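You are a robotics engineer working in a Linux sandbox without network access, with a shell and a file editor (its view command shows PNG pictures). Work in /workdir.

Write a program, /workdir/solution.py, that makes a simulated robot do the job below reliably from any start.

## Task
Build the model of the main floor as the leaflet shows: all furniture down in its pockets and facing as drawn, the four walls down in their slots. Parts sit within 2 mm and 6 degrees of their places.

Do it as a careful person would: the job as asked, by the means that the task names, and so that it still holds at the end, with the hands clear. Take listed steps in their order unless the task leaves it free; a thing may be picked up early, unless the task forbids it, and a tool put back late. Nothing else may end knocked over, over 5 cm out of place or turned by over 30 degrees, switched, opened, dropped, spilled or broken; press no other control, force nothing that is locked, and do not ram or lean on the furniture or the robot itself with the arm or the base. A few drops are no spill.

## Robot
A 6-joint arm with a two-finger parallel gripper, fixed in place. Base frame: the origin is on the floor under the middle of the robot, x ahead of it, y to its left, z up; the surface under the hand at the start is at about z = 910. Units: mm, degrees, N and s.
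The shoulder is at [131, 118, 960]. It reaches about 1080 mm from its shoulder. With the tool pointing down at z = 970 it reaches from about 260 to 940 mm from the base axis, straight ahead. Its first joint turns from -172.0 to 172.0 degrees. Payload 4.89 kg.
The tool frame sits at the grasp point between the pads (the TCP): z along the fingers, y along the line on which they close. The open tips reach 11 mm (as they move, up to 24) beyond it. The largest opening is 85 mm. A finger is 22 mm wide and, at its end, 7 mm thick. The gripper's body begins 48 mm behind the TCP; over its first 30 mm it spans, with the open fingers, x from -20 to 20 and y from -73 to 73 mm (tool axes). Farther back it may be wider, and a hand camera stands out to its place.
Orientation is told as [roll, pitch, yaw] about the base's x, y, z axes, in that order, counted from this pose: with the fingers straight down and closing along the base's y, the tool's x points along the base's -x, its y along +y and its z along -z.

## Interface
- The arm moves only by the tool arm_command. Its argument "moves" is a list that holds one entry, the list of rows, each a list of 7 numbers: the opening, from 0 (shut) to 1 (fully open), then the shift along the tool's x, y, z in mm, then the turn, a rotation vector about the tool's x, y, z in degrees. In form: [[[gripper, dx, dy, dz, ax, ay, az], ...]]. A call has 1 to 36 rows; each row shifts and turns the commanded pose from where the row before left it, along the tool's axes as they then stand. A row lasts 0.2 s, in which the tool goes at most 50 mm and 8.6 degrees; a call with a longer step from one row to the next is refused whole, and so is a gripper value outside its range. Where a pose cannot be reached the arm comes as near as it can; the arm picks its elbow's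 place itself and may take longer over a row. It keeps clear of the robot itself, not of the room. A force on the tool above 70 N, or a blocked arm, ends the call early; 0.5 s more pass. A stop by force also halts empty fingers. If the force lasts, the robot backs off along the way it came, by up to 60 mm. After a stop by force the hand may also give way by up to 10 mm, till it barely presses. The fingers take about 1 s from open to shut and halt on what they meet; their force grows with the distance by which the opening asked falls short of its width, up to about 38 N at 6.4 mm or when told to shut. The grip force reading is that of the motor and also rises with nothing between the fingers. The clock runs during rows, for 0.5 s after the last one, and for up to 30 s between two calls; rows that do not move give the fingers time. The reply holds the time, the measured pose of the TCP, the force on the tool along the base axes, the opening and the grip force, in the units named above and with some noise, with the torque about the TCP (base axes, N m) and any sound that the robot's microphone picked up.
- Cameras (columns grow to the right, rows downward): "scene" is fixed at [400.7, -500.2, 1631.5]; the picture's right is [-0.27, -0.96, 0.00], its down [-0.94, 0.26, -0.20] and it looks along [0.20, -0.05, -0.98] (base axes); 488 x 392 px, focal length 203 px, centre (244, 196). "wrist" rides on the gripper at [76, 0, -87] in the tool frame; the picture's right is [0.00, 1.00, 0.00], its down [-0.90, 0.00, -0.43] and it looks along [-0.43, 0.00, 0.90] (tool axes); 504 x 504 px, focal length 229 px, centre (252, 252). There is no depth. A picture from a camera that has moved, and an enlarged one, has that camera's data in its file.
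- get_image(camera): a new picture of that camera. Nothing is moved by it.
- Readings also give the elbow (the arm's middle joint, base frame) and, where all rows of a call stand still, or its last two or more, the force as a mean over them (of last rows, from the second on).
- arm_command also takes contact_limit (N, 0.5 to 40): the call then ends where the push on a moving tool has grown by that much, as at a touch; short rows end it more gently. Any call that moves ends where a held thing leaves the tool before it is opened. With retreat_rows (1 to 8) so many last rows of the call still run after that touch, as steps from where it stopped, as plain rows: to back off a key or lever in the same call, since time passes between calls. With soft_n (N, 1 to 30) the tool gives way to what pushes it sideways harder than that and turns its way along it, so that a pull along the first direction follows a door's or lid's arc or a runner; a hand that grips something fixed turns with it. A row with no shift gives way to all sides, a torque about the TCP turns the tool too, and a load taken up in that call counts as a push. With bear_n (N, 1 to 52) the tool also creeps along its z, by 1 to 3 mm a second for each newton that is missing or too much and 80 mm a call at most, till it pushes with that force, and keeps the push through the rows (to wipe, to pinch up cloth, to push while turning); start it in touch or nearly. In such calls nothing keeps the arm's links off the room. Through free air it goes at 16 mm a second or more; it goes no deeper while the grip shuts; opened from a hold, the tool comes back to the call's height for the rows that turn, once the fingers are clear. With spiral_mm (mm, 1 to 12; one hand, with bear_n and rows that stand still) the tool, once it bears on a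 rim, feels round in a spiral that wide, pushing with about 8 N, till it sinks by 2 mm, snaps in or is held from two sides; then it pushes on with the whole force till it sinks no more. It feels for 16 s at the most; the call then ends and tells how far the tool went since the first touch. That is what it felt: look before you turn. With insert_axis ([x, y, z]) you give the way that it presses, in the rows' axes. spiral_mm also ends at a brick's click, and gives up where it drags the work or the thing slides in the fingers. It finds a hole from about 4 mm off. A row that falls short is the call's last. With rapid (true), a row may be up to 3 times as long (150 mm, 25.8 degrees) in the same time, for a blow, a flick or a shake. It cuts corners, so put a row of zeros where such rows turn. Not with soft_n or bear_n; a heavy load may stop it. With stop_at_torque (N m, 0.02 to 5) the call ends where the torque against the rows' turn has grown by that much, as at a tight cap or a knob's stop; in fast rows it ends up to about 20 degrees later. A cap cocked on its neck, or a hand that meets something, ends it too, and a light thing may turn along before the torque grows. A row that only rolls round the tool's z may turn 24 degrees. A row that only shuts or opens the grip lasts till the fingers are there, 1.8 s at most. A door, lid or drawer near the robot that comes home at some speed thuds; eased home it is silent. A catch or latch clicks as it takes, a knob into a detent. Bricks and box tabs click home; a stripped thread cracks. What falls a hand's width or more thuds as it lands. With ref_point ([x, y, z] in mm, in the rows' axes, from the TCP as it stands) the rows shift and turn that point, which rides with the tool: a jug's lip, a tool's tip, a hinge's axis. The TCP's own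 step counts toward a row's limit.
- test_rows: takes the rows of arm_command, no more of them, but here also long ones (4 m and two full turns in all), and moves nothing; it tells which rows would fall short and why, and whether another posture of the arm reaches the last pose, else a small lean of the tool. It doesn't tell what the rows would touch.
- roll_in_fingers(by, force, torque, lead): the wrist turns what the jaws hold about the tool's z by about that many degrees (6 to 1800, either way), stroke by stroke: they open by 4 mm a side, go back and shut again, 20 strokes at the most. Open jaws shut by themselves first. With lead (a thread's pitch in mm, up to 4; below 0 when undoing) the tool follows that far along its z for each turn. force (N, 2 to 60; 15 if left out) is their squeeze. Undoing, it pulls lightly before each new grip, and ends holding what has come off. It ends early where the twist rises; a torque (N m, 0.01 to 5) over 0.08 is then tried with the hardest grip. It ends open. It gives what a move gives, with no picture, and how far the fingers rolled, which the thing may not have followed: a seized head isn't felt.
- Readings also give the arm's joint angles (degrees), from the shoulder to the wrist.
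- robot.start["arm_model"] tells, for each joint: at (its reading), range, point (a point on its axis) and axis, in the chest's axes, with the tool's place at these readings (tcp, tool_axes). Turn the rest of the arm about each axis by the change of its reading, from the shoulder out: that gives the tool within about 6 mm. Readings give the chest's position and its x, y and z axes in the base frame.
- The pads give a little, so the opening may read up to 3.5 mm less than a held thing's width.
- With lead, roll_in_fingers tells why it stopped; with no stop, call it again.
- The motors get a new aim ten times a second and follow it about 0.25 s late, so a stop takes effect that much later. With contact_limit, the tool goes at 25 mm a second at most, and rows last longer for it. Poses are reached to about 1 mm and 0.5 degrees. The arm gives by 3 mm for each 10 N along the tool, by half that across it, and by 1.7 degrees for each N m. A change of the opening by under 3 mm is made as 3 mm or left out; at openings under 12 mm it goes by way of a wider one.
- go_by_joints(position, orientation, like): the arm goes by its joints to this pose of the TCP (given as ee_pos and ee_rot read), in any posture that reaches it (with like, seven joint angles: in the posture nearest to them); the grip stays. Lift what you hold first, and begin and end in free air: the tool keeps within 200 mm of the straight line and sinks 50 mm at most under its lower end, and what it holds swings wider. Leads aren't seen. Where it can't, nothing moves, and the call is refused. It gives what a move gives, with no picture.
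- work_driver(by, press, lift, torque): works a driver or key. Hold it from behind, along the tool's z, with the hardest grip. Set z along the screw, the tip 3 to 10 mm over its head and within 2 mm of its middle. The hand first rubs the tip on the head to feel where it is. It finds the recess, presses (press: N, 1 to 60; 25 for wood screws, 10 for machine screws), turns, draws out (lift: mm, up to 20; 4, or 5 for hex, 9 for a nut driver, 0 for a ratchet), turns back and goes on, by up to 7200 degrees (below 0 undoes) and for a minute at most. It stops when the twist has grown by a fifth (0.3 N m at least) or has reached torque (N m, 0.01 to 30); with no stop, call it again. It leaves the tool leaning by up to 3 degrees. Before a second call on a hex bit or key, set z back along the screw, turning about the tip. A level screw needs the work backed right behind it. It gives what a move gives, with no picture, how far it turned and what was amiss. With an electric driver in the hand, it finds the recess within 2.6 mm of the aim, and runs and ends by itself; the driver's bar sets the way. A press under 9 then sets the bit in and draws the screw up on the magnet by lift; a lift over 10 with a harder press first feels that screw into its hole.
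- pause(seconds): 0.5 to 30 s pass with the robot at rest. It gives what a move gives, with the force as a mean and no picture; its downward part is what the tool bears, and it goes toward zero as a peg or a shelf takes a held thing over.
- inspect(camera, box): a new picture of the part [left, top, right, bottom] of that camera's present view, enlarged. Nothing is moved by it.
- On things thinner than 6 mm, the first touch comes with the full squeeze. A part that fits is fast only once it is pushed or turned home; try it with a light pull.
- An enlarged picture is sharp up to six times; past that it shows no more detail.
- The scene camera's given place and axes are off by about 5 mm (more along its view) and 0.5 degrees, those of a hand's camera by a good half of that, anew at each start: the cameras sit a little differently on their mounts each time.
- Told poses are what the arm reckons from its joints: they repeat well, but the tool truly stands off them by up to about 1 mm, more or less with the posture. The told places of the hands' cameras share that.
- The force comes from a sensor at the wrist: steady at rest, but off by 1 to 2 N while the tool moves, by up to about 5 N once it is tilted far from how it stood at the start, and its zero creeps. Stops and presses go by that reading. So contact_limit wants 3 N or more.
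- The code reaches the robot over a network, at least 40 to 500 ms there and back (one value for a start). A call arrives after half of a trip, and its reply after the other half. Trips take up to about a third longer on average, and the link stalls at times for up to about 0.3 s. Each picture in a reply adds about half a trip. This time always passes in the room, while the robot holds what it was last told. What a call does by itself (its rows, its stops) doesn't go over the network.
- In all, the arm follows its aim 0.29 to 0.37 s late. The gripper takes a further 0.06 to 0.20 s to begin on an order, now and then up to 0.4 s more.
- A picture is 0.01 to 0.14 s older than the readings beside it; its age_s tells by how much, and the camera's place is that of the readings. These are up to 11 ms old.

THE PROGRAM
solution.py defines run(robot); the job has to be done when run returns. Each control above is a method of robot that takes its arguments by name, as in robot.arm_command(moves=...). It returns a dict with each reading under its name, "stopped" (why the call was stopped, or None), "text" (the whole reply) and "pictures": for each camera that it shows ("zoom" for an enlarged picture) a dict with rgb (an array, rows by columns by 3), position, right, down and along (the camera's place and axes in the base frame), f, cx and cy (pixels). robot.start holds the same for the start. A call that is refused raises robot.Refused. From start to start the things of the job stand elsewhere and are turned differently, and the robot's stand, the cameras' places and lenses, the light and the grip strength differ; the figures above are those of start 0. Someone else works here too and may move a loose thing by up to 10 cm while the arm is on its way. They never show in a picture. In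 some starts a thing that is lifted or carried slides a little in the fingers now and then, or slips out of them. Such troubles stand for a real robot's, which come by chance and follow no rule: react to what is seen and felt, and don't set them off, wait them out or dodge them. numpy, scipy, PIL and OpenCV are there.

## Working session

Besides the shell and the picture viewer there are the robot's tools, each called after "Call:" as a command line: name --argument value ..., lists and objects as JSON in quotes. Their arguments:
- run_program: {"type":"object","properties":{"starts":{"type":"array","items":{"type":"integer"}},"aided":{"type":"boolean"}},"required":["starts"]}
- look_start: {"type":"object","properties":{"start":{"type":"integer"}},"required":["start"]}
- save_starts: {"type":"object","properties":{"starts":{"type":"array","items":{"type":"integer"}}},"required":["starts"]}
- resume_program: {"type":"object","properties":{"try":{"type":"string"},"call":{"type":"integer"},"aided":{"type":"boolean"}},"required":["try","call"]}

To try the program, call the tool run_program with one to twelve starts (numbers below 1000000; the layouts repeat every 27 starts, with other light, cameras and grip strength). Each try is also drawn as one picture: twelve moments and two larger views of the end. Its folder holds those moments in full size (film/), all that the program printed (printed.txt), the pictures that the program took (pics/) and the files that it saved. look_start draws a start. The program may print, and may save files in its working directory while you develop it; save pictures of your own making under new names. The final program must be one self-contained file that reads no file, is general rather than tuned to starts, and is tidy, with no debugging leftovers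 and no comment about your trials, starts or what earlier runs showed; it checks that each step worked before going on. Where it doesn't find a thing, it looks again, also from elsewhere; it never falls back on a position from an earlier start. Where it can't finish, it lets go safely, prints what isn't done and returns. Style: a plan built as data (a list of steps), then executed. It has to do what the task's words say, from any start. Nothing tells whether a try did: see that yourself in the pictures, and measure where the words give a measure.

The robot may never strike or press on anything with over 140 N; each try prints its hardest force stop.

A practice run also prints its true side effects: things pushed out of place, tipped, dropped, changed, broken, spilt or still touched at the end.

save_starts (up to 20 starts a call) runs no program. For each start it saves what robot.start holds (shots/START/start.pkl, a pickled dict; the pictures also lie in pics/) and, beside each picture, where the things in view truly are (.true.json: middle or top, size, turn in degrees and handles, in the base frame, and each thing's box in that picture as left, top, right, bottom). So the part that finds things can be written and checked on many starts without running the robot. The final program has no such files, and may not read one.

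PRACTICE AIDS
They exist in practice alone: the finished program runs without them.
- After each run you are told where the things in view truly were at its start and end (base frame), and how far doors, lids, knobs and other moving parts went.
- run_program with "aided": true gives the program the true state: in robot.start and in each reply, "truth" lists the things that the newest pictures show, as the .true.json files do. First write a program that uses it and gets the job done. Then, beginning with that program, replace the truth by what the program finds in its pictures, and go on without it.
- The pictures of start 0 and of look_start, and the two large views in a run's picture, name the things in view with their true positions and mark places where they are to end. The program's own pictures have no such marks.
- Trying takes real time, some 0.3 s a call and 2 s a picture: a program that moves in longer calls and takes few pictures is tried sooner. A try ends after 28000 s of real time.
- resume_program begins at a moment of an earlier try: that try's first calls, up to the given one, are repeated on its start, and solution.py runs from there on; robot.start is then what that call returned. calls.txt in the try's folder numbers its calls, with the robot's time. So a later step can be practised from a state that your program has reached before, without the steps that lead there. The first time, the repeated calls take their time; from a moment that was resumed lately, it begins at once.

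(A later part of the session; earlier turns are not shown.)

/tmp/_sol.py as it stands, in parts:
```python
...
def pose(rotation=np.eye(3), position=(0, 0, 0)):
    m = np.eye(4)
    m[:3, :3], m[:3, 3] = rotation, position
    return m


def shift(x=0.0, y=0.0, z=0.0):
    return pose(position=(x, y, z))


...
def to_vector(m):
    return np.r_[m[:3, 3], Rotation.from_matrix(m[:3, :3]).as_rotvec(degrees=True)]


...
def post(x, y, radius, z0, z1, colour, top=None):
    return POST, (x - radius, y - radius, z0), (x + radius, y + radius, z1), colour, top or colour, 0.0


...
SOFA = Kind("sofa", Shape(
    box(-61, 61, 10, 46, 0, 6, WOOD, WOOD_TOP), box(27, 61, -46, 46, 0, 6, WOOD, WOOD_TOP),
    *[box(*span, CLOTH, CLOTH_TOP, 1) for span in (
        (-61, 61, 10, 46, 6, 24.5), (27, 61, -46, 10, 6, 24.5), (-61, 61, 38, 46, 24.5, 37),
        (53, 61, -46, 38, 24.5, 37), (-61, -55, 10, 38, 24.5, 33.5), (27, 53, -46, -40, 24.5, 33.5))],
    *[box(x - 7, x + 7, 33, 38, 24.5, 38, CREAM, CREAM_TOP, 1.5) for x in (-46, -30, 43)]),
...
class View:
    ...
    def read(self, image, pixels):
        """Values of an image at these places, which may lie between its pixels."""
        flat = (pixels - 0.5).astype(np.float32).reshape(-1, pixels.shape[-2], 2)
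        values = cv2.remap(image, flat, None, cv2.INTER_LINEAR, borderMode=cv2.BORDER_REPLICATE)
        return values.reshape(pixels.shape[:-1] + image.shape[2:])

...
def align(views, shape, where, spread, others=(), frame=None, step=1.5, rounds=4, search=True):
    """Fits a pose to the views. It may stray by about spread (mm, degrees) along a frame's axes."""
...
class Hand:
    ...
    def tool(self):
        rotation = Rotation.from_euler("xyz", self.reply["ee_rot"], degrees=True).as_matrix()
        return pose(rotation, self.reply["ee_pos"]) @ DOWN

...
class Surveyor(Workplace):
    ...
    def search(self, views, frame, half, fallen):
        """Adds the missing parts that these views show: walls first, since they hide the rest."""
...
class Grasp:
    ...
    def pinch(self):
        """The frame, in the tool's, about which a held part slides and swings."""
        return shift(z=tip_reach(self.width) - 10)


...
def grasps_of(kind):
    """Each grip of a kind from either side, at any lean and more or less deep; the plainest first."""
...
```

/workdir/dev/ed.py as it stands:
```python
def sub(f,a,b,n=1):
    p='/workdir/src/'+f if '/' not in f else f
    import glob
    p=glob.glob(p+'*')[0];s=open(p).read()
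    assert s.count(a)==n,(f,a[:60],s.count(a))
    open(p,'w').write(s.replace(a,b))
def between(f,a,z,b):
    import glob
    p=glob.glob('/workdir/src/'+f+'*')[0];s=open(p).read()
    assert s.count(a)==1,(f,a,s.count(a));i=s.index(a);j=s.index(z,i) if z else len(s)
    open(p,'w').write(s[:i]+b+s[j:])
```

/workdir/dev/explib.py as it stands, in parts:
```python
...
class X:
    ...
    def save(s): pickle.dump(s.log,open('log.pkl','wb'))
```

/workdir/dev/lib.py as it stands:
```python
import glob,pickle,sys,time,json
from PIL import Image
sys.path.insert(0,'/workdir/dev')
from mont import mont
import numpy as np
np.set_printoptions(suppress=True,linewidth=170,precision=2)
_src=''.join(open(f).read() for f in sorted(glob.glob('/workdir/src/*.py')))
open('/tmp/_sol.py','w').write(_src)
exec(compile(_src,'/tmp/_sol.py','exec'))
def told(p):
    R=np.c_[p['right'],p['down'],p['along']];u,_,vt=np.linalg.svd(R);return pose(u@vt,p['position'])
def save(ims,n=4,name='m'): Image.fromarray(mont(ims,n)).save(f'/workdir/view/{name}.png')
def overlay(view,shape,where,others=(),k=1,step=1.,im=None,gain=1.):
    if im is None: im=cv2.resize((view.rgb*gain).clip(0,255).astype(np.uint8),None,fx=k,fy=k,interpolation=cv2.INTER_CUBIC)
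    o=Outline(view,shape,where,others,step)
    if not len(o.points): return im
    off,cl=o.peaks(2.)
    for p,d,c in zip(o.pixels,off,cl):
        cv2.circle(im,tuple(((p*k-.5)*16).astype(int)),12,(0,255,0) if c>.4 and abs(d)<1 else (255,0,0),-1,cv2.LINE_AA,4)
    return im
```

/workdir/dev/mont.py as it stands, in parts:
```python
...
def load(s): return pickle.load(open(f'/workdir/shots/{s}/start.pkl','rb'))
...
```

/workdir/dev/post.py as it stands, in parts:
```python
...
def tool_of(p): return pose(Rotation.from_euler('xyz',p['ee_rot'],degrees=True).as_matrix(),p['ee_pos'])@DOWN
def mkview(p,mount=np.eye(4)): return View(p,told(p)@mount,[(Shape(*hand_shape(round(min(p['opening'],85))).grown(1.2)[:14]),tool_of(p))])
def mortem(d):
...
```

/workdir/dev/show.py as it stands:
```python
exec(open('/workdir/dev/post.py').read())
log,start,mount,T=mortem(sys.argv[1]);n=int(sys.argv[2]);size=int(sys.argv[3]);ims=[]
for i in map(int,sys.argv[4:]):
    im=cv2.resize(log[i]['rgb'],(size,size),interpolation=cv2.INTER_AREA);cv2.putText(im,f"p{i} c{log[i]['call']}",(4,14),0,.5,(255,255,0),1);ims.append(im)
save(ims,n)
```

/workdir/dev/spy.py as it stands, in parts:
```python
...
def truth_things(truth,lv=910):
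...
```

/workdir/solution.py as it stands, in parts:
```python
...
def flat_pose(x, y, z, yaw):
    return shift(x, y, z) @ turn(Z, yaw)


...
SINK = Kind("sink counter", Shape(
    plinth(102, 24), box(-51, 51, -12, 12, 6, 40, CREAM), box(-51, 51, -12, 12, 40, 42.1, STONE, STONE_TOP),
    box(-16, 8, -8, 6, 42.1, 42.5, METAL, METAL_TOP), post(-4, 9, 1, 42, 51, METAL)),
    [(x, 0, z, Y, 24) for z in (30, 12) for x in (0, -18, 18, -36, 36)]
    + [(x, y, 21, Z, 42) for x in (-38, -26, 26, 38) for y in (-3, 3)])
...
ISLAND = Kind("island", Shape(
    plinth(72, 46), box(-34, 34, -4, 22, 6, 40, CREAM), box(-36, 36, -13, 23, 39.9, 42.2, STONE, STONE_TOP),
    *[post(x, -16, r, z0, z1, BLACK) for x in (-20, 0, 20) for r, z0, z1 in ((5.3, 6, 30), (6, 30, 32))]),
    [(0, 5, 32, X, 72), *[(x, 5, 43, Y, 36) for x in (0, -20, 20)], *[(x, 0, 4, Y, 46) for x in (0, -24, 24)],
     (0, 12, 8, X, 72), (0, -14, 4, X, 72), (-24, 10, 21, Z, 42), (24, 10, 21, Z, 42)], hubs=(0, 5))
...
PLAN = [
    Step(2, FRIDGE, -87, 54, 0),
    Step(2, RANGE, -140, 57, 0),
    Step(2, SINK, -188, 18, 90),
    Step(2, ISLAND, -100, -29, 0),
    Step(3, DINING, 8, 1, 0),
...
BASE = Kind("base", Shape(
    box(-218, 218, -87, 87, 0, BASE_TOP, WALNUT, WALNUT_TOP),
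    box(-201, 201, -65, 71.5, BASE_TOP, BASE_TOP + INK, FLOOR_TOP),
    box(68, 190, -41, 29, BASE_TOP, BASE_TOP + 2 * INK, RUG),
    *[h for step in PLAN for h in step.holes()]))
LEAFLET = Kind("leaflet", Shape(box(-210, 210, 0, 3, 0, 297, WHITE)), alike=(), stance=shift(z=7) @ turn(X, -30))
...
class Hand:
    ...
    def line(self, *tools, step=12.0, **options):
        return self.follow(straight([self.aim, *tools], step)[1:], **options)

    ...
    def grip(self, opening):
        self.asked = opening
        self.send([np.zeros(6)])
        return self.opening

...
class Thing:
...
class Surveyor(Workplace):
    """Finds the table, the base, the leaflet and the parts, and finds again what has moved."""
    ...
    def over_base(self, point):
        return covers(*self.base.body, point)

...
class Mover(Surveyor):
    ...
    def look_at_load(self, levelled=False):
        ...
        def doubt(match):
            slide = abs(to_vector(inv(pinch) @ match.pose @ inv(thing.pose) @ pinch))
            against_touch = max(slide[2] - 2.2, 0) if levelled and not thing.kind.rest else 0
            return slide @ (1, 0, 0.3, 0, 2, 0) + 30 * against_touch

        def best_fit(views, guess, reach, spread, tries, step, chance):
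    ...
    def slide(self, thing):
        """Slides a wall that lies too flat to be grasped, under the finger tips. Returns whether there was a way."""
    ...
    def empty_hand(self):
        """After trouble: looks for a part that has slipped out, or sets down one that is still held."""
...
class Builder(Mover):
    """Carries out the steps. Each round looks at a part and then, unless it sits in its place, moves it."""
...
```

```bash
cd /workdir; awk '/^\[1[2-8][0-9] |^   \[1[2-8][0-9]/' runs/036_start17330/full.txt | cut -c1-170; echo; grep -n -i "sofa" -A3 runs/036_start14003/full.txt | cut -c1-150 | head -40; python3 dev/show.py 036_start17330 4 320 54 55 56 57 58 59 60 61 62 63 64 65
```

```text
[122 p51 331s] examine 1 0.75/509 sink counter off -0.6 0.3 0.4 0.2 -0.2 -0.5
[125 p52 337s] examine 1 0.75/517 island [763. 454. 931.] yaw 17 up 1.00
[129 p54 338s] plan lean 0 w72 tw0 cost 0.0+0.9+0.9 
   [137 p55] in hand 0.0 0.1 2.3 -0.1 0.3 -0.0
   [141] rim ok 0.1
[149 p59 424s] feel_in timeout
   [143] taps [5.1, 5.1, 5.1, 5.4, 5.1, 5.3, 4.5] False
   [154] rim ok -1.0
   [155 p59] in hand 2.1 0.0 2.0 -0.0 -1.1 0.2
   [156 p60] base jump 2.6 6.7 -0.1 0.0 0.0 2.5
[168 p61 514s] feel_in timeout
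   [156] taps [4.2, 4.1, 4.3, 4.2, 4.2, 4.1, 3.9, 3.9, 3.9, 3.9, 3.9, 3.8, 3.2] True
   [174 p62] base jump 2.6 -3.6 0.5 0.0 0.0 -2.8
[172 p62 524s] examine 1 0.71/570 island off 0.2 0.1 0.0 0.2 -0.1 -0.8
[180 p66 549s] examine 1 0.76/315 dining table [475. 216. 928.] yaw 139 up 1.00
[184 p68 553s] plan lean 0 w48 tw0 cost 0.0+0.5+0.5 

54:[312 p121 882s] examine 1 0.71/512 sofa [ 437. -686.  929.] yaw 51 up 1.00
55-[316 p123 888s] plan lean 0 w36 tw0 cost 0.0+0.7+1.1 
56-   [325 p124] in hand 0.1 -0.4 -5.4 0.1 -1.4 -0.1
57:sofa: it cannot be set down there as it lies in the fingers
58-   [327 p125] in hand -1.3 0.6 6.0 -0.1 1.7 -0.1
59-   [330 p126] in hand 0.0 0.1 3.1 0.0 0.2 -0.1
60:[335 p128 1010s] examine 1 0.76/663 sofa [ 331. -709.  929.] yaw 80 up 1.00
61-[337 p129 1014s] plan lean 0 w36 tw0 cost 0.0+0.6+1.1 
62-   [344 p130] in hand 0.2 -0.0 -5.3 -0.1 -1.4 0.1
63:sofa: it cannot be set down there as it lies in the fingers
64-   [346 p131] in hand -0.8 0.7 5.0 0.0 1.3 -0.1
65-   [349 p132] in hand 0.0 -0.0 2.3 0.0 0.2 -0.2
66:[354 p134 1120s] examine 1 0.70/664 sofa [ 331. -710.  929.] yaw 79 up 1.00
67-[356 p135 1123s] plan lean 0 w36 tw0 cost 0.0+0.6+1.1 
68-   [367] rim ok 0.5
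69-   [369] taps ok [-0.6, -0.6] True
70:[374 p141 1238s] examine 1 0.68/414 sofa off -0.4 0.1 -1.3 0.4 0.4 0.3
71-[382 p145 1267s] examine 1 0.61/761 coffee table [ 185. -565.  922.] yaw 92 up 1.00
72-[386 p147 1270s] plan lean 0 w22 tw0 cost 0.0+0.5+2.5 
73-   [397] rim ok -0.6
```

View /workdir/view/m.png

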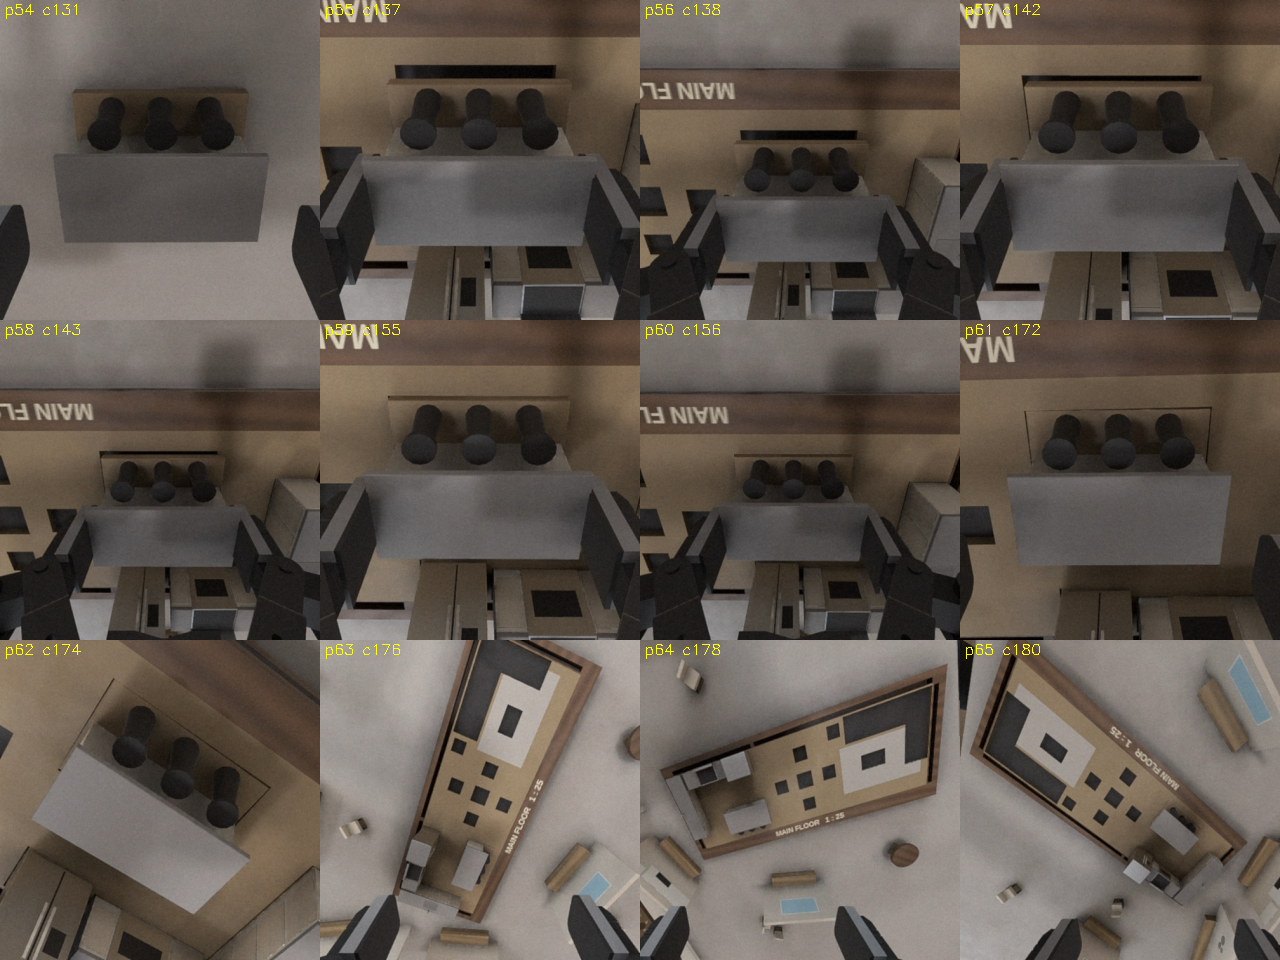

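```bash
cd /workdir; cat > dev/q6.py <<'E'
exec(open('/workdir/dev/post.py').read())
log,start,mount,T=mortem('036_start14003')
g=grasps_of(SOFA)[:2]
ims=[]
for i in (124,125,130,131,136):
    p=log[i];v=mkview(p,mount);tool=tool_of(p);out=[]
    base=T[0]
    best=None
    for gr in g:
        w=tool@inv(gr.tool);m=align([v],SOFA.shape,w,(1,.5,2,.3,1,.5),[],tool@gr.pinch,SOFA.shape.radius/35)
        if best is None or m.support>best[0].support: best=m,gr
    gr=best[1];w=tool@inv(gr.tool);pinch=tool@gr.pinch
    for dz in (-6,-4,-2,0,2,4,6):
        m=align([v],SOFA.shape,pinch@shift(z=dz)@inv(pinch)@w,(0.03,.2,1,.2,.6,.3),[],pinch,SOFA.shape.radius/35)
        out.append('%.1f:%.2f/%d'%(to_vector(inv(pinch)@m.pose@inv(w)@pinch)[2],m.support,m.count))
    print(i,' '.join(out))
    ims.append(cv2.resize(overlay(v,SOFA.shape,w,k=2,gain=1.5),(640,640)))
save(ims[:4],2)
E
python3 dev/q6.py
```

```text
124 -4.8:0.31/293 -1.1:0.48/297 -1.1:0.47/297 -1.2:0.47/297 -1.1:0.47/297 4.0:0.16/300 6.3:0.13/309
125 -7.6:0.25/287 -0.7:0.60/298 -0.7:0.60/298 -0.7:0.61/298 -0.6:0.62/298 3.7:0.31/301 5.2:0.30/303
130 -4.7:0.34/293 -0.3:0.49/297 -0.3:0.48/300 -0.4:0.48/300 -0.5:0.48/298 0.9:0.28/296 6.4:0.15/309
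131 -4.5:0.37/290 0.0:0.68/299 0.1:0.68/299 0.1:0.67/300 0.1:0.67/300 2.4:0.42/298 3.6:0.44/298
136 -1.6:0.46/299 -1.7:0.47/300 -1.7:0.46/300 -1.7:0.46/297 3.0:0.13/303 3.2:0.13/303 3.3:0.19/303
```

View /workdir/view/m.png

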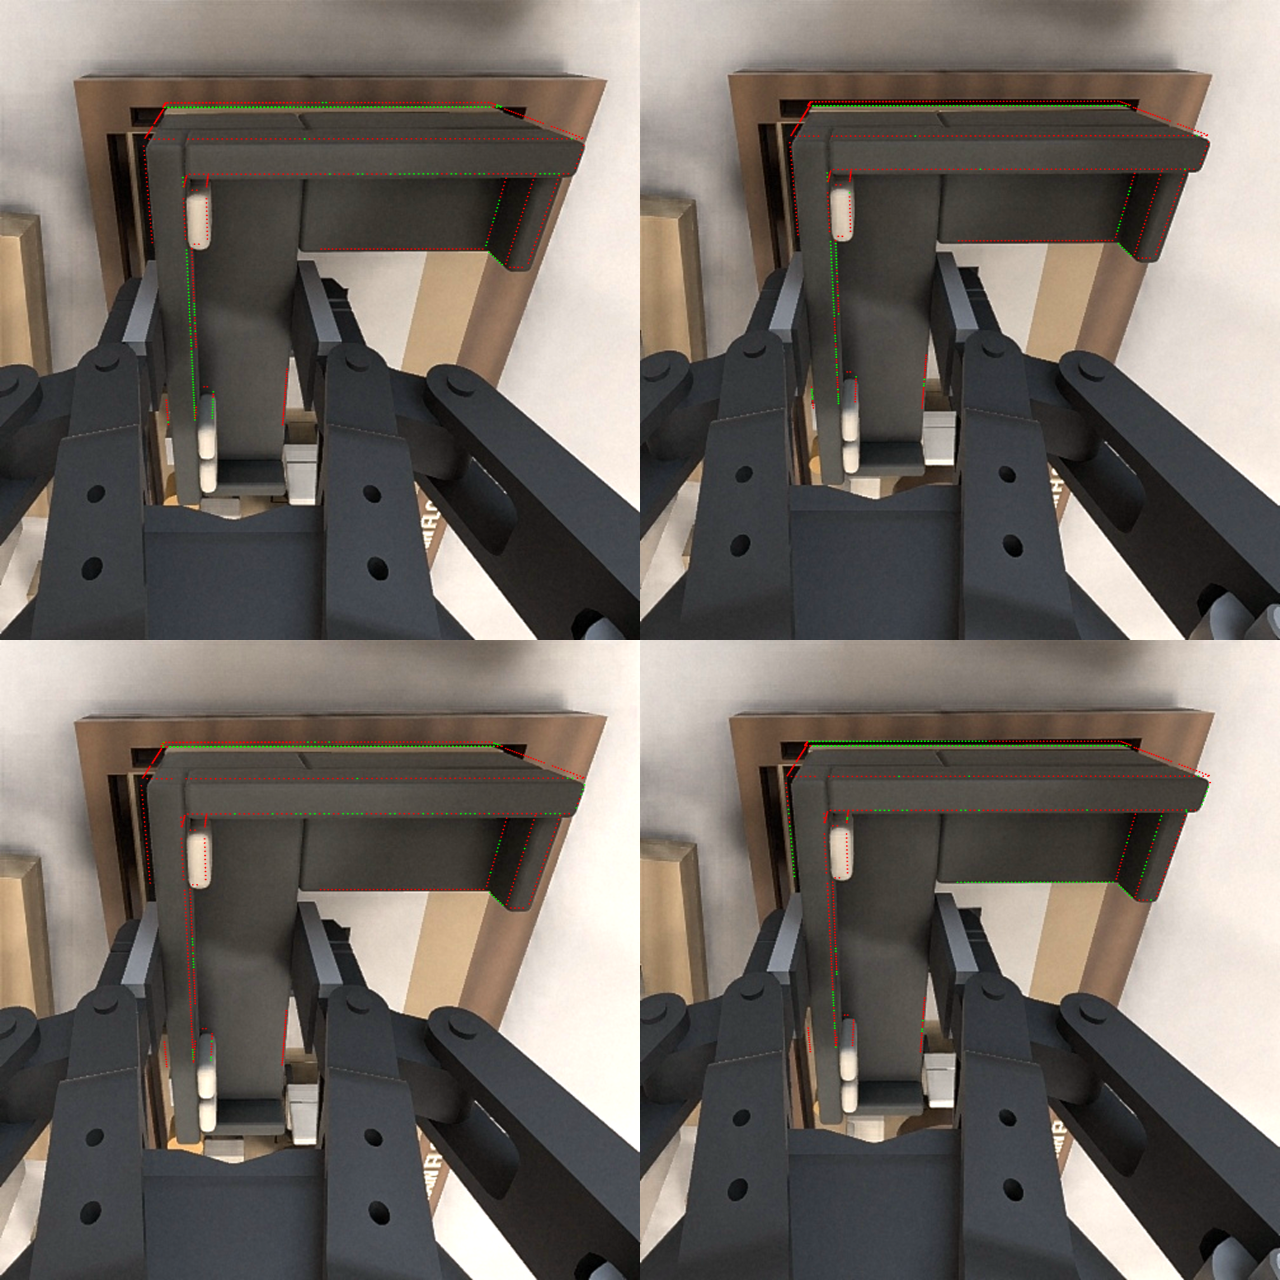

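```bash
cd /workdir; python3 - <<'E'
import glob,re
n=0
for f in sorted(glob.glob('runs/03[0126]_*/full.txt')+glob.glob('runs/02[89]_*/full.txt')):
    L=open(f).read().split('\n');cur=''
    for i,l in enumerate(L):
        m=re.search(r'examine 1 \S+ ([a-z ]+?) (\[|off)',l)
        if m: cur=m[1]
        if 'in hand' in l and 'wall' not in cur:
            n+=1
            v=list(map(float,l.split('in hand')[1].split()))
            if v[2]<-2.2: print(f[5:-9],cur,'|',L[i-1].strip()[:50],'|',l.strip(),'|',L[i+1].strip()[:60],'|',L[i+2].strip()[:60])
print(n)
E
```

```text
028_start56 sink counter | [99 p45 222s] plan lean 0 w24 tw0 cost 0.0+0.7+0.5 | [106 p46] in hand -0.0 -0.4 -2.5 -0.0 -1.0 -0.3 | [110] taps ok [0.6, 0.5] True | [115 p51 272s] examine 1 0.86/522 sink counter off 0.2 -0.1 
028_start56 island | [122 p54 283s] plan lean 0 w72 tw0 cost 0.0+0.9+0. | [130 p55] in hand -0.0 -0.1 -2.4 0.0 -0.7 -0.2 | [134] taps ok [1.7, 1.4] True | [139 p60 329s] examine 1 0.81/610 island off 0.0 0.3 0.6 0.2
029_start12 sink counter | [180 p80] in hand 0.0 -0.2 2.4 0.2 1.4 -0.3 | [183 p82] in hand 0.7 -0.4 -2.8 0.1 -1.5 0.3 | [184] taps ok [0.6, 0.5] True | [189 p85 330s] examine 1 0.84/465 sink counter off 0.3 0.1 0
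029_start3 chair | [426 p185 961s] plan lean 1 w20 tw0 cost 0.0+0.7+0 | [437 p188] in hand 1.3 0.2 -2.3 -0.0 -1.0 -0.1 | [438] taps [6.7, 7.7, 1.6, 1.6] True | [445 p191 1024s] examine 1 0.75/390 chair off -0.6 -0.5 -0.1
029_start6 chair | [248 p102 602s] plan lean 0 w20 tw0 cost 0.0+0.7+0 | [259 p105] in hand 1.9 0.1 -2.8 0.0 -1.1 -0.4 | [260] taps [7.6, 8.0, 2.1, 2.1] True | [267 p108 673s] examine 1 0.76/346 chair off -0.3 -0.4 0.1 -
029_start9 chair | [329 p126] in hand -0.4 0.4 2.0 -0.1 0.4 0.1 | [332 p128] in hand 2.2 0.2 -3.0 0.1 -0.8 -0.1 | [333] taps ok [1.8, 1.8] True | [338 p131 908s] examine 1 0.78/350 chair off 0.1 -0.5 0.3 -0
030_start1 chair | [176 p75 529s] plan lean 0 w20 tw0 cost 5.0+1.0+1. | [184 p76] in hand 1.1 -0.2 -3.1 0.0 -0.7 0.2 | [188] taps ok [0.8, 0.6] True | [193 p81 596s] examine 1 0.70/377 chair off -0.2 -0.0 0.7 -0
030_start1 chair | [252 p97 851s] plan lean 1 w20 tw0 cost 0.0+0.5+0. | [263 p100] in hand 1.4 -0.4 -2.3 0.1 -0.9 -0.0 | [264] taps ok [1.9, 1.9] True | [269 p103 910s] examine 1 0.72/387 chair off -0.7 -1.1 -1.0 
030_start19 sofa | [382 p141] in hand 0.1 0.5 3.6 0.2 1.2 -0.0 | [385 p143] in hand 1.5 -0.1 -3.2 0.0 0.7 -0.0 | [392 p145 1085s] feel_in stopped in row 3: it sank and bears | [386] taps [5.6, 5.6, 5.7, 5.6, 5.5, 5.6, -1.2] True
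030_start3 chair | [250 p102 737s] plan lean 1 w20 tw0 cost 0.0+0.7+0 | [261 p105] in hand 1.4 0.0 -2.4 0.0 -1.0 -0.2 | [262] taps ok [1.5, 1.5] True | [267 p108 797s] examine 1 0.79/368 chair off 0.2 -0.4 0.4 -0
030_start7 chair | [216 p93 568s] plan lean 20 w20 tw0 cost 0.8+0.9+0 | [225 p94] in hand 0.8 -0.2 -2.3 0.0 -0.2 -0.0 | [230 p96 607s] examine 1 0.78/459 chair [ 473. -154.  932.]  | [232 p97 608s] plan lean 0 w20 tw0 cost 0.0+0.6+0.9
031_start102 chair | [219 p93 769s] plan lean 0 w20 tw0 cost 0.0+0.6+0. | [230 p96] in hand 2.1 0.2 -2.3 -0.0 -0.8 0.1 | [231] taps ok [2.1, 1.9] True | [236 p99 857s] examine 1 0.74/396 chair off -0.5 -0.4 0.1 -0
031_start102 sofa | [320 p128] in hand 0.1 -0.4 5.5 -0.1 1.2 -0.1 | [322 p129] in hand 0.6 0.1 -3.4 -0.1 -0.9 0.2 | [326] taps ok [3.2, -2.5] True | [331 p134 1184s] examine 1 0.71/387 sofa off 0.2 -0.1 -0.6 -
031_start88 chair | [233 p97 769s] plan lean 1 w20 tw0 cost 0.0+0.6+0. | [244 p100] in hand 2.3 0.2 -2.3 -0.1 -0.0 0.1 | [245] taps [7.3, 7.8, 1.7, 1.7] True | [252 p103 864s] examine 1 0.66/336 chair off 0.2 -0.1 -0.3 -
031_start91 chair | [199 p84 610s] plan lean 0 w20 tw0 cost 0.0+0.5+0. | [209 p87] in hand 2.1 0.2 -2.7 -0.0 -1.0 -0.0 | [210] taps ok [2.6, 2.6] True | [215 p90 682s] examine 1 0.55/380 chair [691. -46. 947.] yaw
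032_start83 fridge | [71 p33 182s] plan lean 51 w34 tw0 cost 4.7+2.3+0. | [79 p34] in hand 2.7 -0.0 -3.2 -0.2 0.0 0.2 | [85] rim ok 1.8 | [86 p37] in hand 1.4 0.0 -1.7 -0.0 -0.5 0.1
032_start96 chair | [273] rim ok 1.1 | [274 p105] in hand 1.1 0.2 -2.3 -0.0 -0.4 0.1 | [275] taps ok [1.4, 1.4] True | [280 p108 795s] examine 1 0.69/336 chair off -0.1 -0.1 0.7 -
036_start14003 sofa | [316 p123 888s] plan lean 0 w36 tw0 cost 0.0+0.7+1 | [325 p124] in hand 0.1 -0.4 -5.4 0.1 -1.4 -0.1 | sofa: it cannot be set down there as it lies in the fingers | [327 p125] in hand -1.3 0.6 6.0 -0.1 1.7 -0.1
036_start14003 sofa | [337 p129 1014s] plan lean 0 w36 tw0 cost 0.0+0.6+ | [344 p130] in hand 0.2 -0.0 -5.3 -0.1 -1.4 0.1 | sofa: it cannot be set down there as it lies in the fingers | [346 p131] in hand -0.8 0.7 5.0 0.0 1.3 -0.1
036_start15125 chair | [308] rim ok 1.4 | [309 p122] in hand 0.9 0.2 -2.5 -0.1 -0.4 0.1 | [310] taps [7.3, 8.1, 2.2, 2.1] True | [317 p125 927s] examine 1 0.75/338 chair off 0.2 0.3 0.9 -0.
036_start8107 chair | [262 p105 774s] plan lean 40 w20 tw0 cost 8.2+2.0+ | [269 p106] in hand 6.3 -0.3 -5.3 0.3 0.5 -0.2 | [271 p107] in hand -4.7 -0.1 5.5 -0.0 -0.4 -0.1 | [278 p110 828s] examine 1 0.62/785 chair [467. 214. 933.] ya
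106
```

```bash
cd /workdir; cat > /tmp/e.py <<'E'
exec(open('/workdir/dev/ed.py').read())
sub('90','''            slide = abs(to_vector(inv(pinch) @ match.pose @ inv(thing.pose) @ pinch))
            against_touch = max(slide[2] - 2.2, 0) if levelled and not thing.kind.rest else 0
            return slide @ (1, 0, 0.3, 0, 2, 0) + 30 * against_touch
''','''            slide = to_vector(inv(pinch) @ match.pose @ inv(thing.pose) @ pinch)
            odd = abs(slide[2]) - 2.2 if levelled else slide[2] - 3     # against the touch, or against its weight
            return abs(slide) @ (1, 0, 0.3, 0, 2, 0) + (0 if thing.kind.rest else 30 * max(odd, 0))
''')
E
python3 /tmp/e.py; cat > dev/i_8107.py <<'E'
def inject(robot):
    r=robot.pause(seconds=.5)
    robot.start=dict(r,pictures={c:robot.get_image(camera=c)['pictures'][c] for c in('scene','wrist')})
    s0=Surveyor.survey
    def survey(b):
        h=b.hand;h.grip(40);h.line(shift(z=1150-h.tool[2,3])@h.tool)
        b.sweep=lambda *a,**k:None;s0(b);b.unseen=[];del b.sweep
        seen={}
        for (n,c),t in robot.truth.items():
            if 'sink' not in n: seen[n,tuple(np.round(np.array(c)/20))]=t
        for t in truth_things(list(seen.values()),b.level):
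            if t.kind not in (BASE,LEAFLET):
                if b.over_base(t.centre):
                    t.step=next(s for s in PLAN if s.kind is t.kind);t.pose=b.base.pose@t.step.place
                if t.kind is ISLAND: t.pose=shift(y=-7)@t.pose
                b.things.append(t)
        b.fallen=Thing(SINK,flat_pose(790,270,1000,0));b.things.append(b.fallen);b.shaken=True;b.empty_hand()
    Surveyor.survey=survey
    o=Builder.open_steps;Builder.open_steps=lambda b:[s for s in o(b) if s.number==2]
E
cat src/*.py dev/spy.py dev/i_8107.py dev/main.py > solution.py; python3 -c "import ast;ast.parse(open('solution.py').read())"
```

```text
(no output)
```

Call:
resume_program --try "034_start8107" --call 111 --aided true

```text
start 8107: the program ran to its end; ended at 758 s after 187 calls; force stops 0; side effects: none; picture: runs/037_start8107/film.png
truly, at the start (base frame, mm): model base middle [689.0, -60.0, 920.0], turned -88.0 degrees; model sink counter middle [753.0, 390.0, 935.0], turned -94.0 degrees; model range middle [620.0, 407.0, 935.0], turned 39.0 degrees; model fridge middle [478.0, -176.0, 947.0], turned -97.0 degrees; model island middle [815.0, 300.0, 931.0], turned -80.0 degrees; model dining table middle [533.0, 351.0, 928.0], turned -11.0 degrees; model chair middle [449.0, -296.0, 931.0], turned 148.0 degrees; model chair middle [533.0, -16.0, 931.0], turned 8.0 degrees; model chair middle [480.0, 231.0, 931.0], turned 93.0 degrees; model sofa middle [919.0, -499.0, 929.0], turned 157.0 degrees; model coffee table middle [558.0, -315.0, 921.0], turned 39.0 degrees; model lamp table middle [771.0, -454.0, 933.0], turned -171.0 degrees; model mirror wall middle [848.0, -221.0, 977.0], turned -87.0 degrees; model cupboard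 wall middle [827.0, 4.0, 977.0], turned -92.0 degrees; model wide window wall middle [703.0, 225.0, 977.0], turned 32.0 degrees; model three window wall middle [666.0, -392.0, 977.0], turned 9.0 degrees
truly, at the end (base frame, mm): model base middle [689.0, -60.0, 920.0], turned -88.0 degrees; model sink counter middle [678.0, 413.0, 961.0], turned -108.0 degrees; model range middle [742.0, 82.0, 949.0], turned -88.0 degrees; model fridge middle [740.0, 29.0, 961.0], turned -88.0 degrees; model island middle [815.0, 307.0, 931.0], turned -81.0 degrees; model dining table middle [533.0, 351.0, 928.0], turned -11.0 degrees; model chair middle [449.0, -296.0, 931.0], turned 148.0 degrees; model chair middle [533.0, -16.0, 931.0], turned 8.0 degrees; model chair middle [480.0, 231.0, 931.0], turned 93.0 degrees; model sofa middle [919.0, -499.0, 929.0], turned 157.0 degrees; model coffee table middle [558.0, -315.0, 921.0], turned 39.0 degrees; model lamp table middle [771.0, -454.0, 933.0], turned -171.0 degrees; model mirror wall middle [848.0, -221.0, 977.0], turned -87.0 degrees; model cupboard wall middle [827.0, 4.0, 977.0], turned -92.0 degrees; model wide window wall middle [703.0, 225.0, 977.0], turned 32.0 degrees; model three window wall middle [666.0, -392.0, 977.0], turned 9.0 degrees
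STOP the arm fell short [-2.7  1.   0.1]
   [149] STOP the arm fell short [-2.9  0.8  0.1]
   [150] STOP the arm fell short [-2.9  1.1  0.1]
island: there is no place to look from
   [151] STOP the arm fell short [-2.8  1.  -0.1]
   [152] STOP the arm fell short [-2.9  0.7 -0.1]
   [153] STOP the arm fell short [-2.8  0.9  0.1]
   [154] STOP the arm fell short [-3.   0.9  0. ]
island: there is no place to look from
   [155] STOP the arm fell short [-2.8  1.   0.1]
   [156] STOP the arm fell short [-2.8  1.   0.2]
   [157] STOP the arm fell short [-2.8  1.2  0. ]
   [158] STOP the arm fell short [-2.8  1.1 -0.1]
island: there is no place to look from
   [159] STOP the arm fell short [-2.8  1.   0. ]
   [160] STOP the arm fell short [-2.7  0.9  0. ]
   [161] STOP the arm fell short [-2.6  0.9  0.1]
   [162] STOP the arm fell short [-2.8  1.3 -0.2]
island: there is no place to look from
   [163] STOP the arm fell short [-2.8  1.1  0. ]
   [164] STOP the arm fell short [-2.9  0.9 -0.1]
   [165] STOP the arm fell short [-2.7  0.9 -0.1]
   [166] STOP the arm fell short [-2.8  1.   0.1]
island: there is no place to look from
   [167] STOP the arm fell short [-2.8  0.8 -0.1]
   [168] STOP the arm fell short [-3.  1.  0.]
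   [169] STOP the arm fell short [-2.8  1.  -0.1]
   [170] STOP the arm fell short [-2.9  1.1  0. ]
island: there is no place to look from
   [171] STOP the arm fell short [-2.8  1.3  0. ]
   [172] STOP the arm fell short [-3.   1.2  0. ]
   [173] STOP the arm fell short [-3.1  1.1 -0.1]
   [174] STOP the arm fell short [-2.9  1.3 -0.2]
island: there is no place to look from
   [175] STOP the arm fell short [-3.   1.2 -0.1]
   [176] STOP the arm fell short [-2.8  1.   0. ]
   [177] STOP the arm fell short [-2.8  0.9 -0.1]
   [178] STOP the arm fell short [-2.8  1.  -0.2]
island: there is no place to look from
   [179] STOP the arm fell short [-2.9  0.9 -0.3]
   [180] STOP the arm fell short [-2.7  0.9 -0.3]
   [181] STOP the arm fell short [-2.9  1.1 -0.1]
   [182] STOP the arm fell short [-2.9  0.9 -0.1]
island: there is no place to look from
   [183] STOP the arm fell short [-3.   0.9  0. ]
   [184] STOP the arm fell short [-2.8  1.  -0.2]
   [185] STOP the arm fell short [-3.   0.8  0. ]
   [186] STOP the arm fell short [-2.9  0.8 -0.2]
island: there is no place to look from
   [187] STOP the arm fell short [-2.7  0.9  0.1]
Not done: the sink counter of step 2 is not in its place.
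Not done: the island of step 2 is not in its place.
peak MB 289
```

```bash
cd /workdir; head -30 runs/037_start8107/full.txt | cut -c1-170; cat src/60_arm.py; python3 - <<'E'
import pickle,numpy as np
np.set_printoptions(suppress=True,linewidth=190,precision=1)
L=pickle.load(open('runs/037_start8107/log.pkl','rb'));calls=L[5]
print(calls[-1][2].keys())
first=next(i for i,c in enumerate(calls) if c[0]=='arm_command' and 'short' in c[2]['text'].lower() or i==len(calls)-1)
print(first)
E
```

```text
[5 p2 57s] survey edge [ -0.35 239.  ] level 911.9 n=2 missing ['fridge', 'range', 'sink counter', 'island', 'dining table', 'chair', 'chair', 'chair', 'chair', 'lamp tab
[35 p16 75s] search missing []
[35 p16 89s] examine 1 0.71/1074 sink counter [831. 247. 923.] yaw 8 up -0.01
[42 p19 121s] plan lean 1 w42 tw0 cost 8.2+2.3+0.9 STAGE
[54 p22 156s] examine 1 0.73/1108 sink counter [673. 414. 924.] yaw 40 up 0.00
[58 p24 189s] plan lean 20 w42 tw0 cost 10.7+0.7+0.6 STAGE
   [69] STOP the arm fell short [-2.4  0.8  0.3]
   [71] STOP the arm fell short [-2.5  1.   0.2]
   [72] STOP the arm fell short [-2.7  1.1  0.4]
   [73] STOP the arm fell short [-2.6  1.3  0.6]
   [74] STOP the arm fell short [-2.4  1.2  0.5]
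sink counter: there is no place to look from
   [75] STOP the arm fell short [-2.6  1.1  0.3]
   [76] STOP the arm fell short [-2.4  1.1  0.3]
   [77] STOP the arm fell short [-2.5  1.1  0.2]
   [78] STOP the arm fell short [-2.4  1.   0.4]
sink counter: there is no place to look from
   [79] STOP the arm fell short [-2.6  0.8  0.3]
   [80] STOP the arm fell short [-2.8  1.1  0.5]
   [81] STOP the arm fell short [-2.8  0.9  0.2]
   [82] STOP the arm fell short [-2.7  1.   0.4]
sink counter: there is no place to look from
   [83] STOP the arm fell short [-2.6  0.9  0.2]
   [84] STOP the arm fell short [-2.7  1.1  0.4]
   [85] STOP the arm fell short [-2.7  0.9  0.4]
   [86] STOP the arm fell short [-2.9  1.   0.5]
sink counter: there is no place to look from
   [87] STOP the arm fell short [-2.8  1.   0.6]
   [88] STOP the arm fell short [-2.6  1.   0.6]
   [89] STOP the arm fell short [-2.8  0.8  0.3]


# ------------------------------------------------- the arm and what it may hit

SHOULDER = np.array([60.0, 0.0, 960.0])
UPPER_ARM, FOREARM, SIDE, WRIST, HAND = 425.0, 392.2, 134.0, 100.0, 242.0
JOINT_RANGE = np.array([(-107, -28, 9, -55, 22, -172), (110, 108, 155, 215, 158, 172)])
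JOINT_SWEEP = np.array([11.0, 11.0, 7.0, 4.5, 4.0, 1.6])    # mm that a degree sweeps, roughly
DOWN = pose(np.diag([-1.0, 1.0, -1.0]))
LENS = shift(76, 0, -87.5)
WIDEST = 85.2


def about_axis(degrees, radius, z):
    return (SHOULDER + radius * heading(degrees)) * (1, 1, 0) + z * Z


def joints_for(tools):
    """Joint angles (elbow up) for tool poses; NaN where one is out of reach."""
    x, z = tools[..., :3, 0], tools[..., :3, 2]
    wrist = tools[..., :3, 3] - HAND * z - SHOULDER
    with np.errstate(invalid="ignore"):
        q1 = np.arctan2(wrist[..., 1], wrist[..., 0]) - np.arcsin(SIDE / norm(wrist[..., :2], axis=-1))
        out = np.stack([np.cos(q1), np.sin(q1), 0 * q1], -1)
        pitch = np.arctan2(-(z * out).sum(-1), -z[..., 2])
        link = np.cos(pitch)[..., None] * out - np.sin(pitch)[..., None] * Z
        r, h = ((wrist - WRIST * link) * out).sum(-1), (wrist - WRIST * link)[..., 2]
        q3 = np.arccos((r * r + h * h - UPPER_ARM ** 2 - FOREARM ** 2) / (2 * UPPER_ARM * FOREARM))
        q2 = np.arctan2(r, h) - np.arctan2(FOREARM * np.sin(q3), UPPER_ARM + FOREARM * np.cos(q3))
        q5 = np.arccos((z * np.cross(Z, out)).sum(-1))
        q6 = np.arctan2((np.cross(x, link) * z).sum(-1), -(link * x).sum(-1))
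    return np.degrees(np.stack([q1, q2, q3, q2 + q3 - pitch, q5, q6], -1))


def within_range(joints):
    """Whether the joints allow these angles, and the elbow keeps off the robot's body behind the shoulder."""
    q1, q2, q3 = joints.T[:3]
    off_body = (q2 > np.interp(q1, (-95, -82, 30, 60), (-8, -28, -28, -11))) & ((q1 > -84) | (q2 + q3 > 72))
    return off_body & ((joints >= JOINT_RANGE[0]) & (joints <= JOINT_RANGE[1])).all(-1)


def arm_at(joints):
    """For rows of joint angles: the tool's poses, and balls (x, y, z, radius) that cover the links."""
    q1, q2, q3, q4, q5, q6 = np.radians(np.atleast_2d(joints)).T[..., None]
    out, side, pitch = np.cos(q1) * X + np.sin(q1) * Y, np.cos(q1) * Y - np.sin(q1) * X, q2 + q3 - q4
    elbow = SHOULDER + UPPER_ARM * (np.sin(q2) * out + np.cos(q2) * Z)
    cuff = elbow + FOREARM * (np.sin(q2 + q3) * out + np.cos(q2 + q3) * Z)
    link = np.cos(pitch) * out - np.sin(pitch) * Z
    wrist = cuff + SIDE * side + WRIST * link
    z = np.cos(q5) * side - np.sin(q5) * (np.sin(pitch) * out + np.cos(pitch) * Z)
    x = -np.cos(q6) * link - np.sin(q6) * np.cross(z, link)
    tools = np.tile(np.eye(4), (len(z), 1, 1))
    tools[:, :3] = np.stack([x, np.cross(z, x), z, wrist + HAND * z], -1)
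    links = [(SHOULDER + 110 * side, SHOULDER + 162 * side, 60, 2),
             (SHOULDER + 138 * side, elbow + 138 * side, 60, 11), (elbow + 27 * side, elbow + 147 * side, 68, 4),
             (elbow + 7 * side, cuff + 7 * side, 55, 16), (cuff - 13 * side, cuff + SIDE * side, 55, 6),
             (cuff + SIDE * side, wrist + 10 * link, 52, 5), (wrist - 20 * z, wrist + 110 * z, 46, 6)]
    balls = [np.c_[a + t * (b - a), np.full(len(z), radius)]
             for a, b, radius, count in links for t in np.linspace(0, 1, count)]
    return tools, np.stack(balls, 1)


def tip_reach(opening):
    """How far the finger tips reach beyond the TCP."""
    return np.sqrt(57.5 ** 2 - (opening / 2 - 5.7) ** 2) - 33


@functools.cache
def hand_shape(opening):
    """The gripper in the tool's frame. The first four pieces are the pads and their backs."""
    y, tip = opening / 2, tip_reach(opening)
    knuckle, low = 55 + 7 * opening / WIDEST, -63 - 24 * (opening / WIDEST) ** 2
    finger = [(11, y, y + 7, tip - 37.5, tip), (8, y + 7, y + 13.5, tip - 37.5, tip - 7),
              (14, y + 1, y + 31, tip - 56, tip - 37.5), (19.5, y + 1.5, y + 14, tip - 56, tip - 39),
              (14, y + 20, (y + 25 + knuckle) / 2 + 7, min(low, tip - 66), tip - 47),
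              (14, 30, knuckle + 7, -92, min(low + 8, tip - 66)), (19.5, 0, y + 8, -80, min(tip - 56, -46))]
    pieces = [box(-half, half, *sorted((s * y0, s * y1)), z0, z1, BLACK)
              for half, y0, y1, z0, z1 in finger for s in (-1, 1)]
    return Shape(*pieces, box(-30, 30, -44, 44, -100, -68, BLACK), post(0, 0, 39, -145, -78, BLACK),
                 box(-54, -30, -20, 20, -126, -80, BLACK), box(30, 70, -12, 12, -132, -104, BLACK),
                 box(64, 100, -18, 18, -120, -86, BLACK))


@functools.cache
def balls_of(shape, margin=0.0, first=0):
    """Balls (x, y, z, radius) that fill a shape's solid pieces, from this one on."""
    balls = []
    for kind, lo, hi in list(zip(shape.kind, shape.lo, shape.hi))[first:]:
        radius = min((hi - lo).min() / 2, 12.0)
        if kind == HOLE or radius < 0.8:
            continue
        step = max(1.7 * radius, 6.0)
        middles = lattice(*[np.linspace(a + radius, b - radius, int(np.ceil((b - a - 2 * radius) / step)) + 1)
                            for a, b in zip(lo, hi)])
        if kind == POST:
            axis, room = (lo + hi)[:2] / 2, (hi[0] - lo[0]) / 2 - radius
            away = middles[:, :2] - axis
            middles[:, :2] = axis + unit(away) * np.minimum(norm(away, axis=1), room)[:, None]
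        else:
            balls += [[*corner, margin] for corner in lattice(*zip(lo, hi))]
        balls += [[*middle, radius + margin] for middle in middles]
    return np.array(balls)


def carried(tools, balls):
    """Balls that ride on each of these poses."""
    middles = balls[:, :3] @ tools[:, :3, :3].transpose(0, 2, 1) + tools[:, None, :3, 3]
    return np.dstack([middles, np.broadcast_to(balls[:, 3], middles.shape[:2])])


def room_for(balls, bodies, enough=40.0):
    """For each set of balls, its least distance from the bodies, if that is less than enough."""
    least = np.full(len(balls), enough)
    owner, flat = np.repeat(np.arange(len(balls)), balls.shape[1]), balls.reshape(-1, 4)
    lowest, highest = flat[:, :3] - flat[:, 3:] - enough, flat[:, :3] + flat[:, 3:] + enough
    for shape, where in bodies:
        corners = apply(where, shape.corners)
        near = np.flatnonzero(lowest[:, 2] < corners[:, 2].max())
        near = near[((lowest[near] < corners.max(0)) & (highest[near] > corners.min(0))).all(1)]
        if len(near):
            distance = shape.distance(apply(inv(where), flat[near, :3])) - flat[near, 3]
            np.minimum.at(least, owner[near], distance)
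    return least


@dataclass
class Space:
    """The bodies (shape, pose) among which the arm moves, with this opening and load (shape, pose in the tool)."""
    bodies: list
    opening: float
    load: tuple = None

    def room(self, joints):
        """For rows of joint angles: the clearance, below zero for a clash, and the hand's lowest height."""
        joints = np.atleast_2d(joints)
        allowed = within_range(joints)
        tools, links = arm_at(np.nan_to_num(joints))
        hand = carried(tools, balls_of(hand_shape(round(self.opening)), 1.0))
        if self.load:
            hand = np.hstack([hand, carried(tools @ self.load[1], balls_of(self.load[0]))])
        room = np.minimum(room_for(np.hstack([links[:, 2:], hand]), self.bodies),
                          4 * room_for(links[:, :2], self.bodies))
        own = norm(hand[:, ::5, None, :3] - links[:, None, 4:31:2, :3], axis=3) - links[:, None, 4:31:2, 3]
        allowed &= own.min((1, 2)) > 25
        return np.where(allowed, room, -99.0), (hand[..., 2] - hand[..., 3]).min(1)

    def room_along(self, *tools):
        """The least clearance on straight lines through these tool poses."""
        joints = joints_for(np.array(straight(tools, 9.0)))
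        if not within_range(joints).all() or abs(np.diff(joints, axis=0)).max(initial=0) > 20:
            return -99.0
        return self.room(joints)[0].min()

    def route(self, start, goal, cruise):
        """Joint angles along a free way, above the cruise height where it can be; None if there is none."""
        ends = np.array([start, goal])
        tools = arm_at(ends)[0]
        inward = unit((SHOULDER - tools[:, :3, 3]) * (1, 1, 0))
        nodes = [start, goal]
        for tool, way in zip(tools, inward):
            for rise in (40, 90, 160, 260):
                lifted = joints_for(np.array([shift(*(rise * Z + back * way)) @ tool for back in range(0, 300, 20)]))
                nodes += list(lifted[within_range(lifted)][:1])
        nodes += [(q1, q2, 80, 80 + q2, 90, q6) for q1, *_, q6 in (*ends, ends.mean(0)) for q2 in (0, 18)]
        nodes += list((ends[np.arange(40) % 2] + SCATTER[:40] * (8, 9, 16, 20, 16, 25) - (0, 7, 0, 0, 0, 0)))
        nodes = np.array(nodes)
        room = self.room(nodes)[0]
        keep = (room > 4) | (np.arange(len(nodes)) < 2)
        nodes, room = nodes[keep], room[keep]
        cost = norm((nodes[:, None] - nodes) * JOINT_SWEEP, axis=2) + 30
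        legs = {}
        for _ in range(150):
            total, before = csgraph.dijkstra(cost, indices=1, return_predecessors=True)
            if total[0] > 1e6:
                return None
            way = [0]
            while way[-1] != 1:
                way.append(before[way[-1]])
            unchecked = [leg for leg in zip(way, way[1:]) if leg not in legs]
            if not unchecked:
                return np.vstack([legs[leg] for leg in zip(way, way[1:])])
            for a, b in unchecked:
                joints = np.linspace(nodes[a], nodes[b], int(cost[a, b] / 10))
                clear, lowest = self.room(joints)
                run = norm(np.diff(arm_at(joints)[0][:, :2, 3], axis=0), axis=1)
                cost[a, b] += 3 * run @ (lowest[1:] < cruise) + 2 * np.maximum(20 - clear, 0).sum()
                cost[a, b] = cost[b, a] = 1e7 if clear.min() < min(4, room[a], room[b]) - 0.5 else cost[a, b]
                legs[a, b], legs[b, a] = joints, joints[::-1]
        return None

    def low_route(self, start, goal):
        """Joint angles along a free way that keeps a load as low as it can; None if there is none."""
        ends = arm_at([start, goal])[0]
        distance, angle = gap(*ends)
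        tools = arm_at(np.linspace(start, goal, int(max(distance / 30, angle / 10)) + 3))[0]
        tools[:, :3, 3] = np.linspace(*ends[:, :3, 3], len(tools))
        aside = heading(bearing((ends[1] - ends[0])[:, 3]) + 90)

        def joints_at(nodes):
            """A node is a step of the way, a lane (6 is the middle one) and a storey."""
            poses = np.array([blend(tools[int(i)], tools[int(np.ceil(i))], i % 1) for i in nodes[:, 0]])
            poses[:, :3, 3] += np.outer(nodes[:, 1] - 6, 35 * aside) + np.outer(nodes[:, 2], 22 * Z)
            return joints_for(poses)

        size, first, last = (len(tools), 13, 9), (0, 6, 0), (len(tools) - 1, 6, 0)
        nodes = lattice(*map(np.arange, size))
        room = np.hstack([self.room(joints_at(part))[0] for part in np.array_split(nodes, len(tools))]).reshape(size)
        toll = np.where(room > min(8, room[first], room[last]) - 0.1, 1, np.inf)
        toll *= 1 + np.arange(9) + np.maximum(20 - room, 0) / 2
        way = cheapest_way(toll, first, last)
        if way is None:
            return None
        fine = np.vstack([*(np.linspace(a, b, 5, endpoint=False) for a, b in zip(way, way[1:])), last])
        for width in (9, 5, 1):
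            padded = np.pad(fine, ((width // 2, width // 2), (0, 0)), "edge")
            joints = joints_at(ndimage.uniform_filter1d(padded, width, axis=0).clip(0, np.subtract(size, 1)))
            if self.room(joints)[0].min() > min(7, room[first], room[last]) - 1:
                return joints
        return None


def cheapest_way(toll, first, goal):
    """The cells of a grid of tolls that lead from the first to the goal (an index or mask); None if none do."""
    steps, inner = lattice(*[(-1, 0, 1)] * toll.ndim), (slice(1, -1),) * toll.ndim
    to_go = np.full(toll.shape, np.inf)
    to_go[goal] = 0
    while True:
        padded = np.pad(to_go, 1, constant_values=np.inf)
        options = np.array([np.roll(padded, -step, range(toll.ndim))[inner] + toll * (norm(step) + 0.01)
                            for step in steps])
        if (options >= to_go).all():
            break
        to_go = np.minimum(to_go, options.min(0))
    way = [first]
    while 0 < to_go[way[-1]] < np.inf:
        way.append(tuple(way[-1] + steps[options[(slice(None), *way[-1])].argmin()]))
    return None if np.isinf(to_go[first]) else np.array(way)


def straight(tools, step):
    """Poses on straight lines through these, at most step mm and 0.17 step degrees apart."""
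    poses = [tools[0]]
    for a, b in zip(tools, tools[1:]):
        distance, angle = gap(a, b)
        count = max(int(np.ceil(max(distance, angle / 0.17) / step)), 1)
        poses += [blend(a, b, (i + 1) / count) for i in range(count)]
    return poses
dict_keys(['stopped', 'text', 'time', 'ee_pos', 'ee_rot', 'contact_force', 'wrist_torque', 'opening', 'grip_force', 'joint angles', 'elbow', 'out of reach, approached as far as the arm can', "joints allow a turn about the tool's z of", 'chest position', 'chest axes'])
68
```

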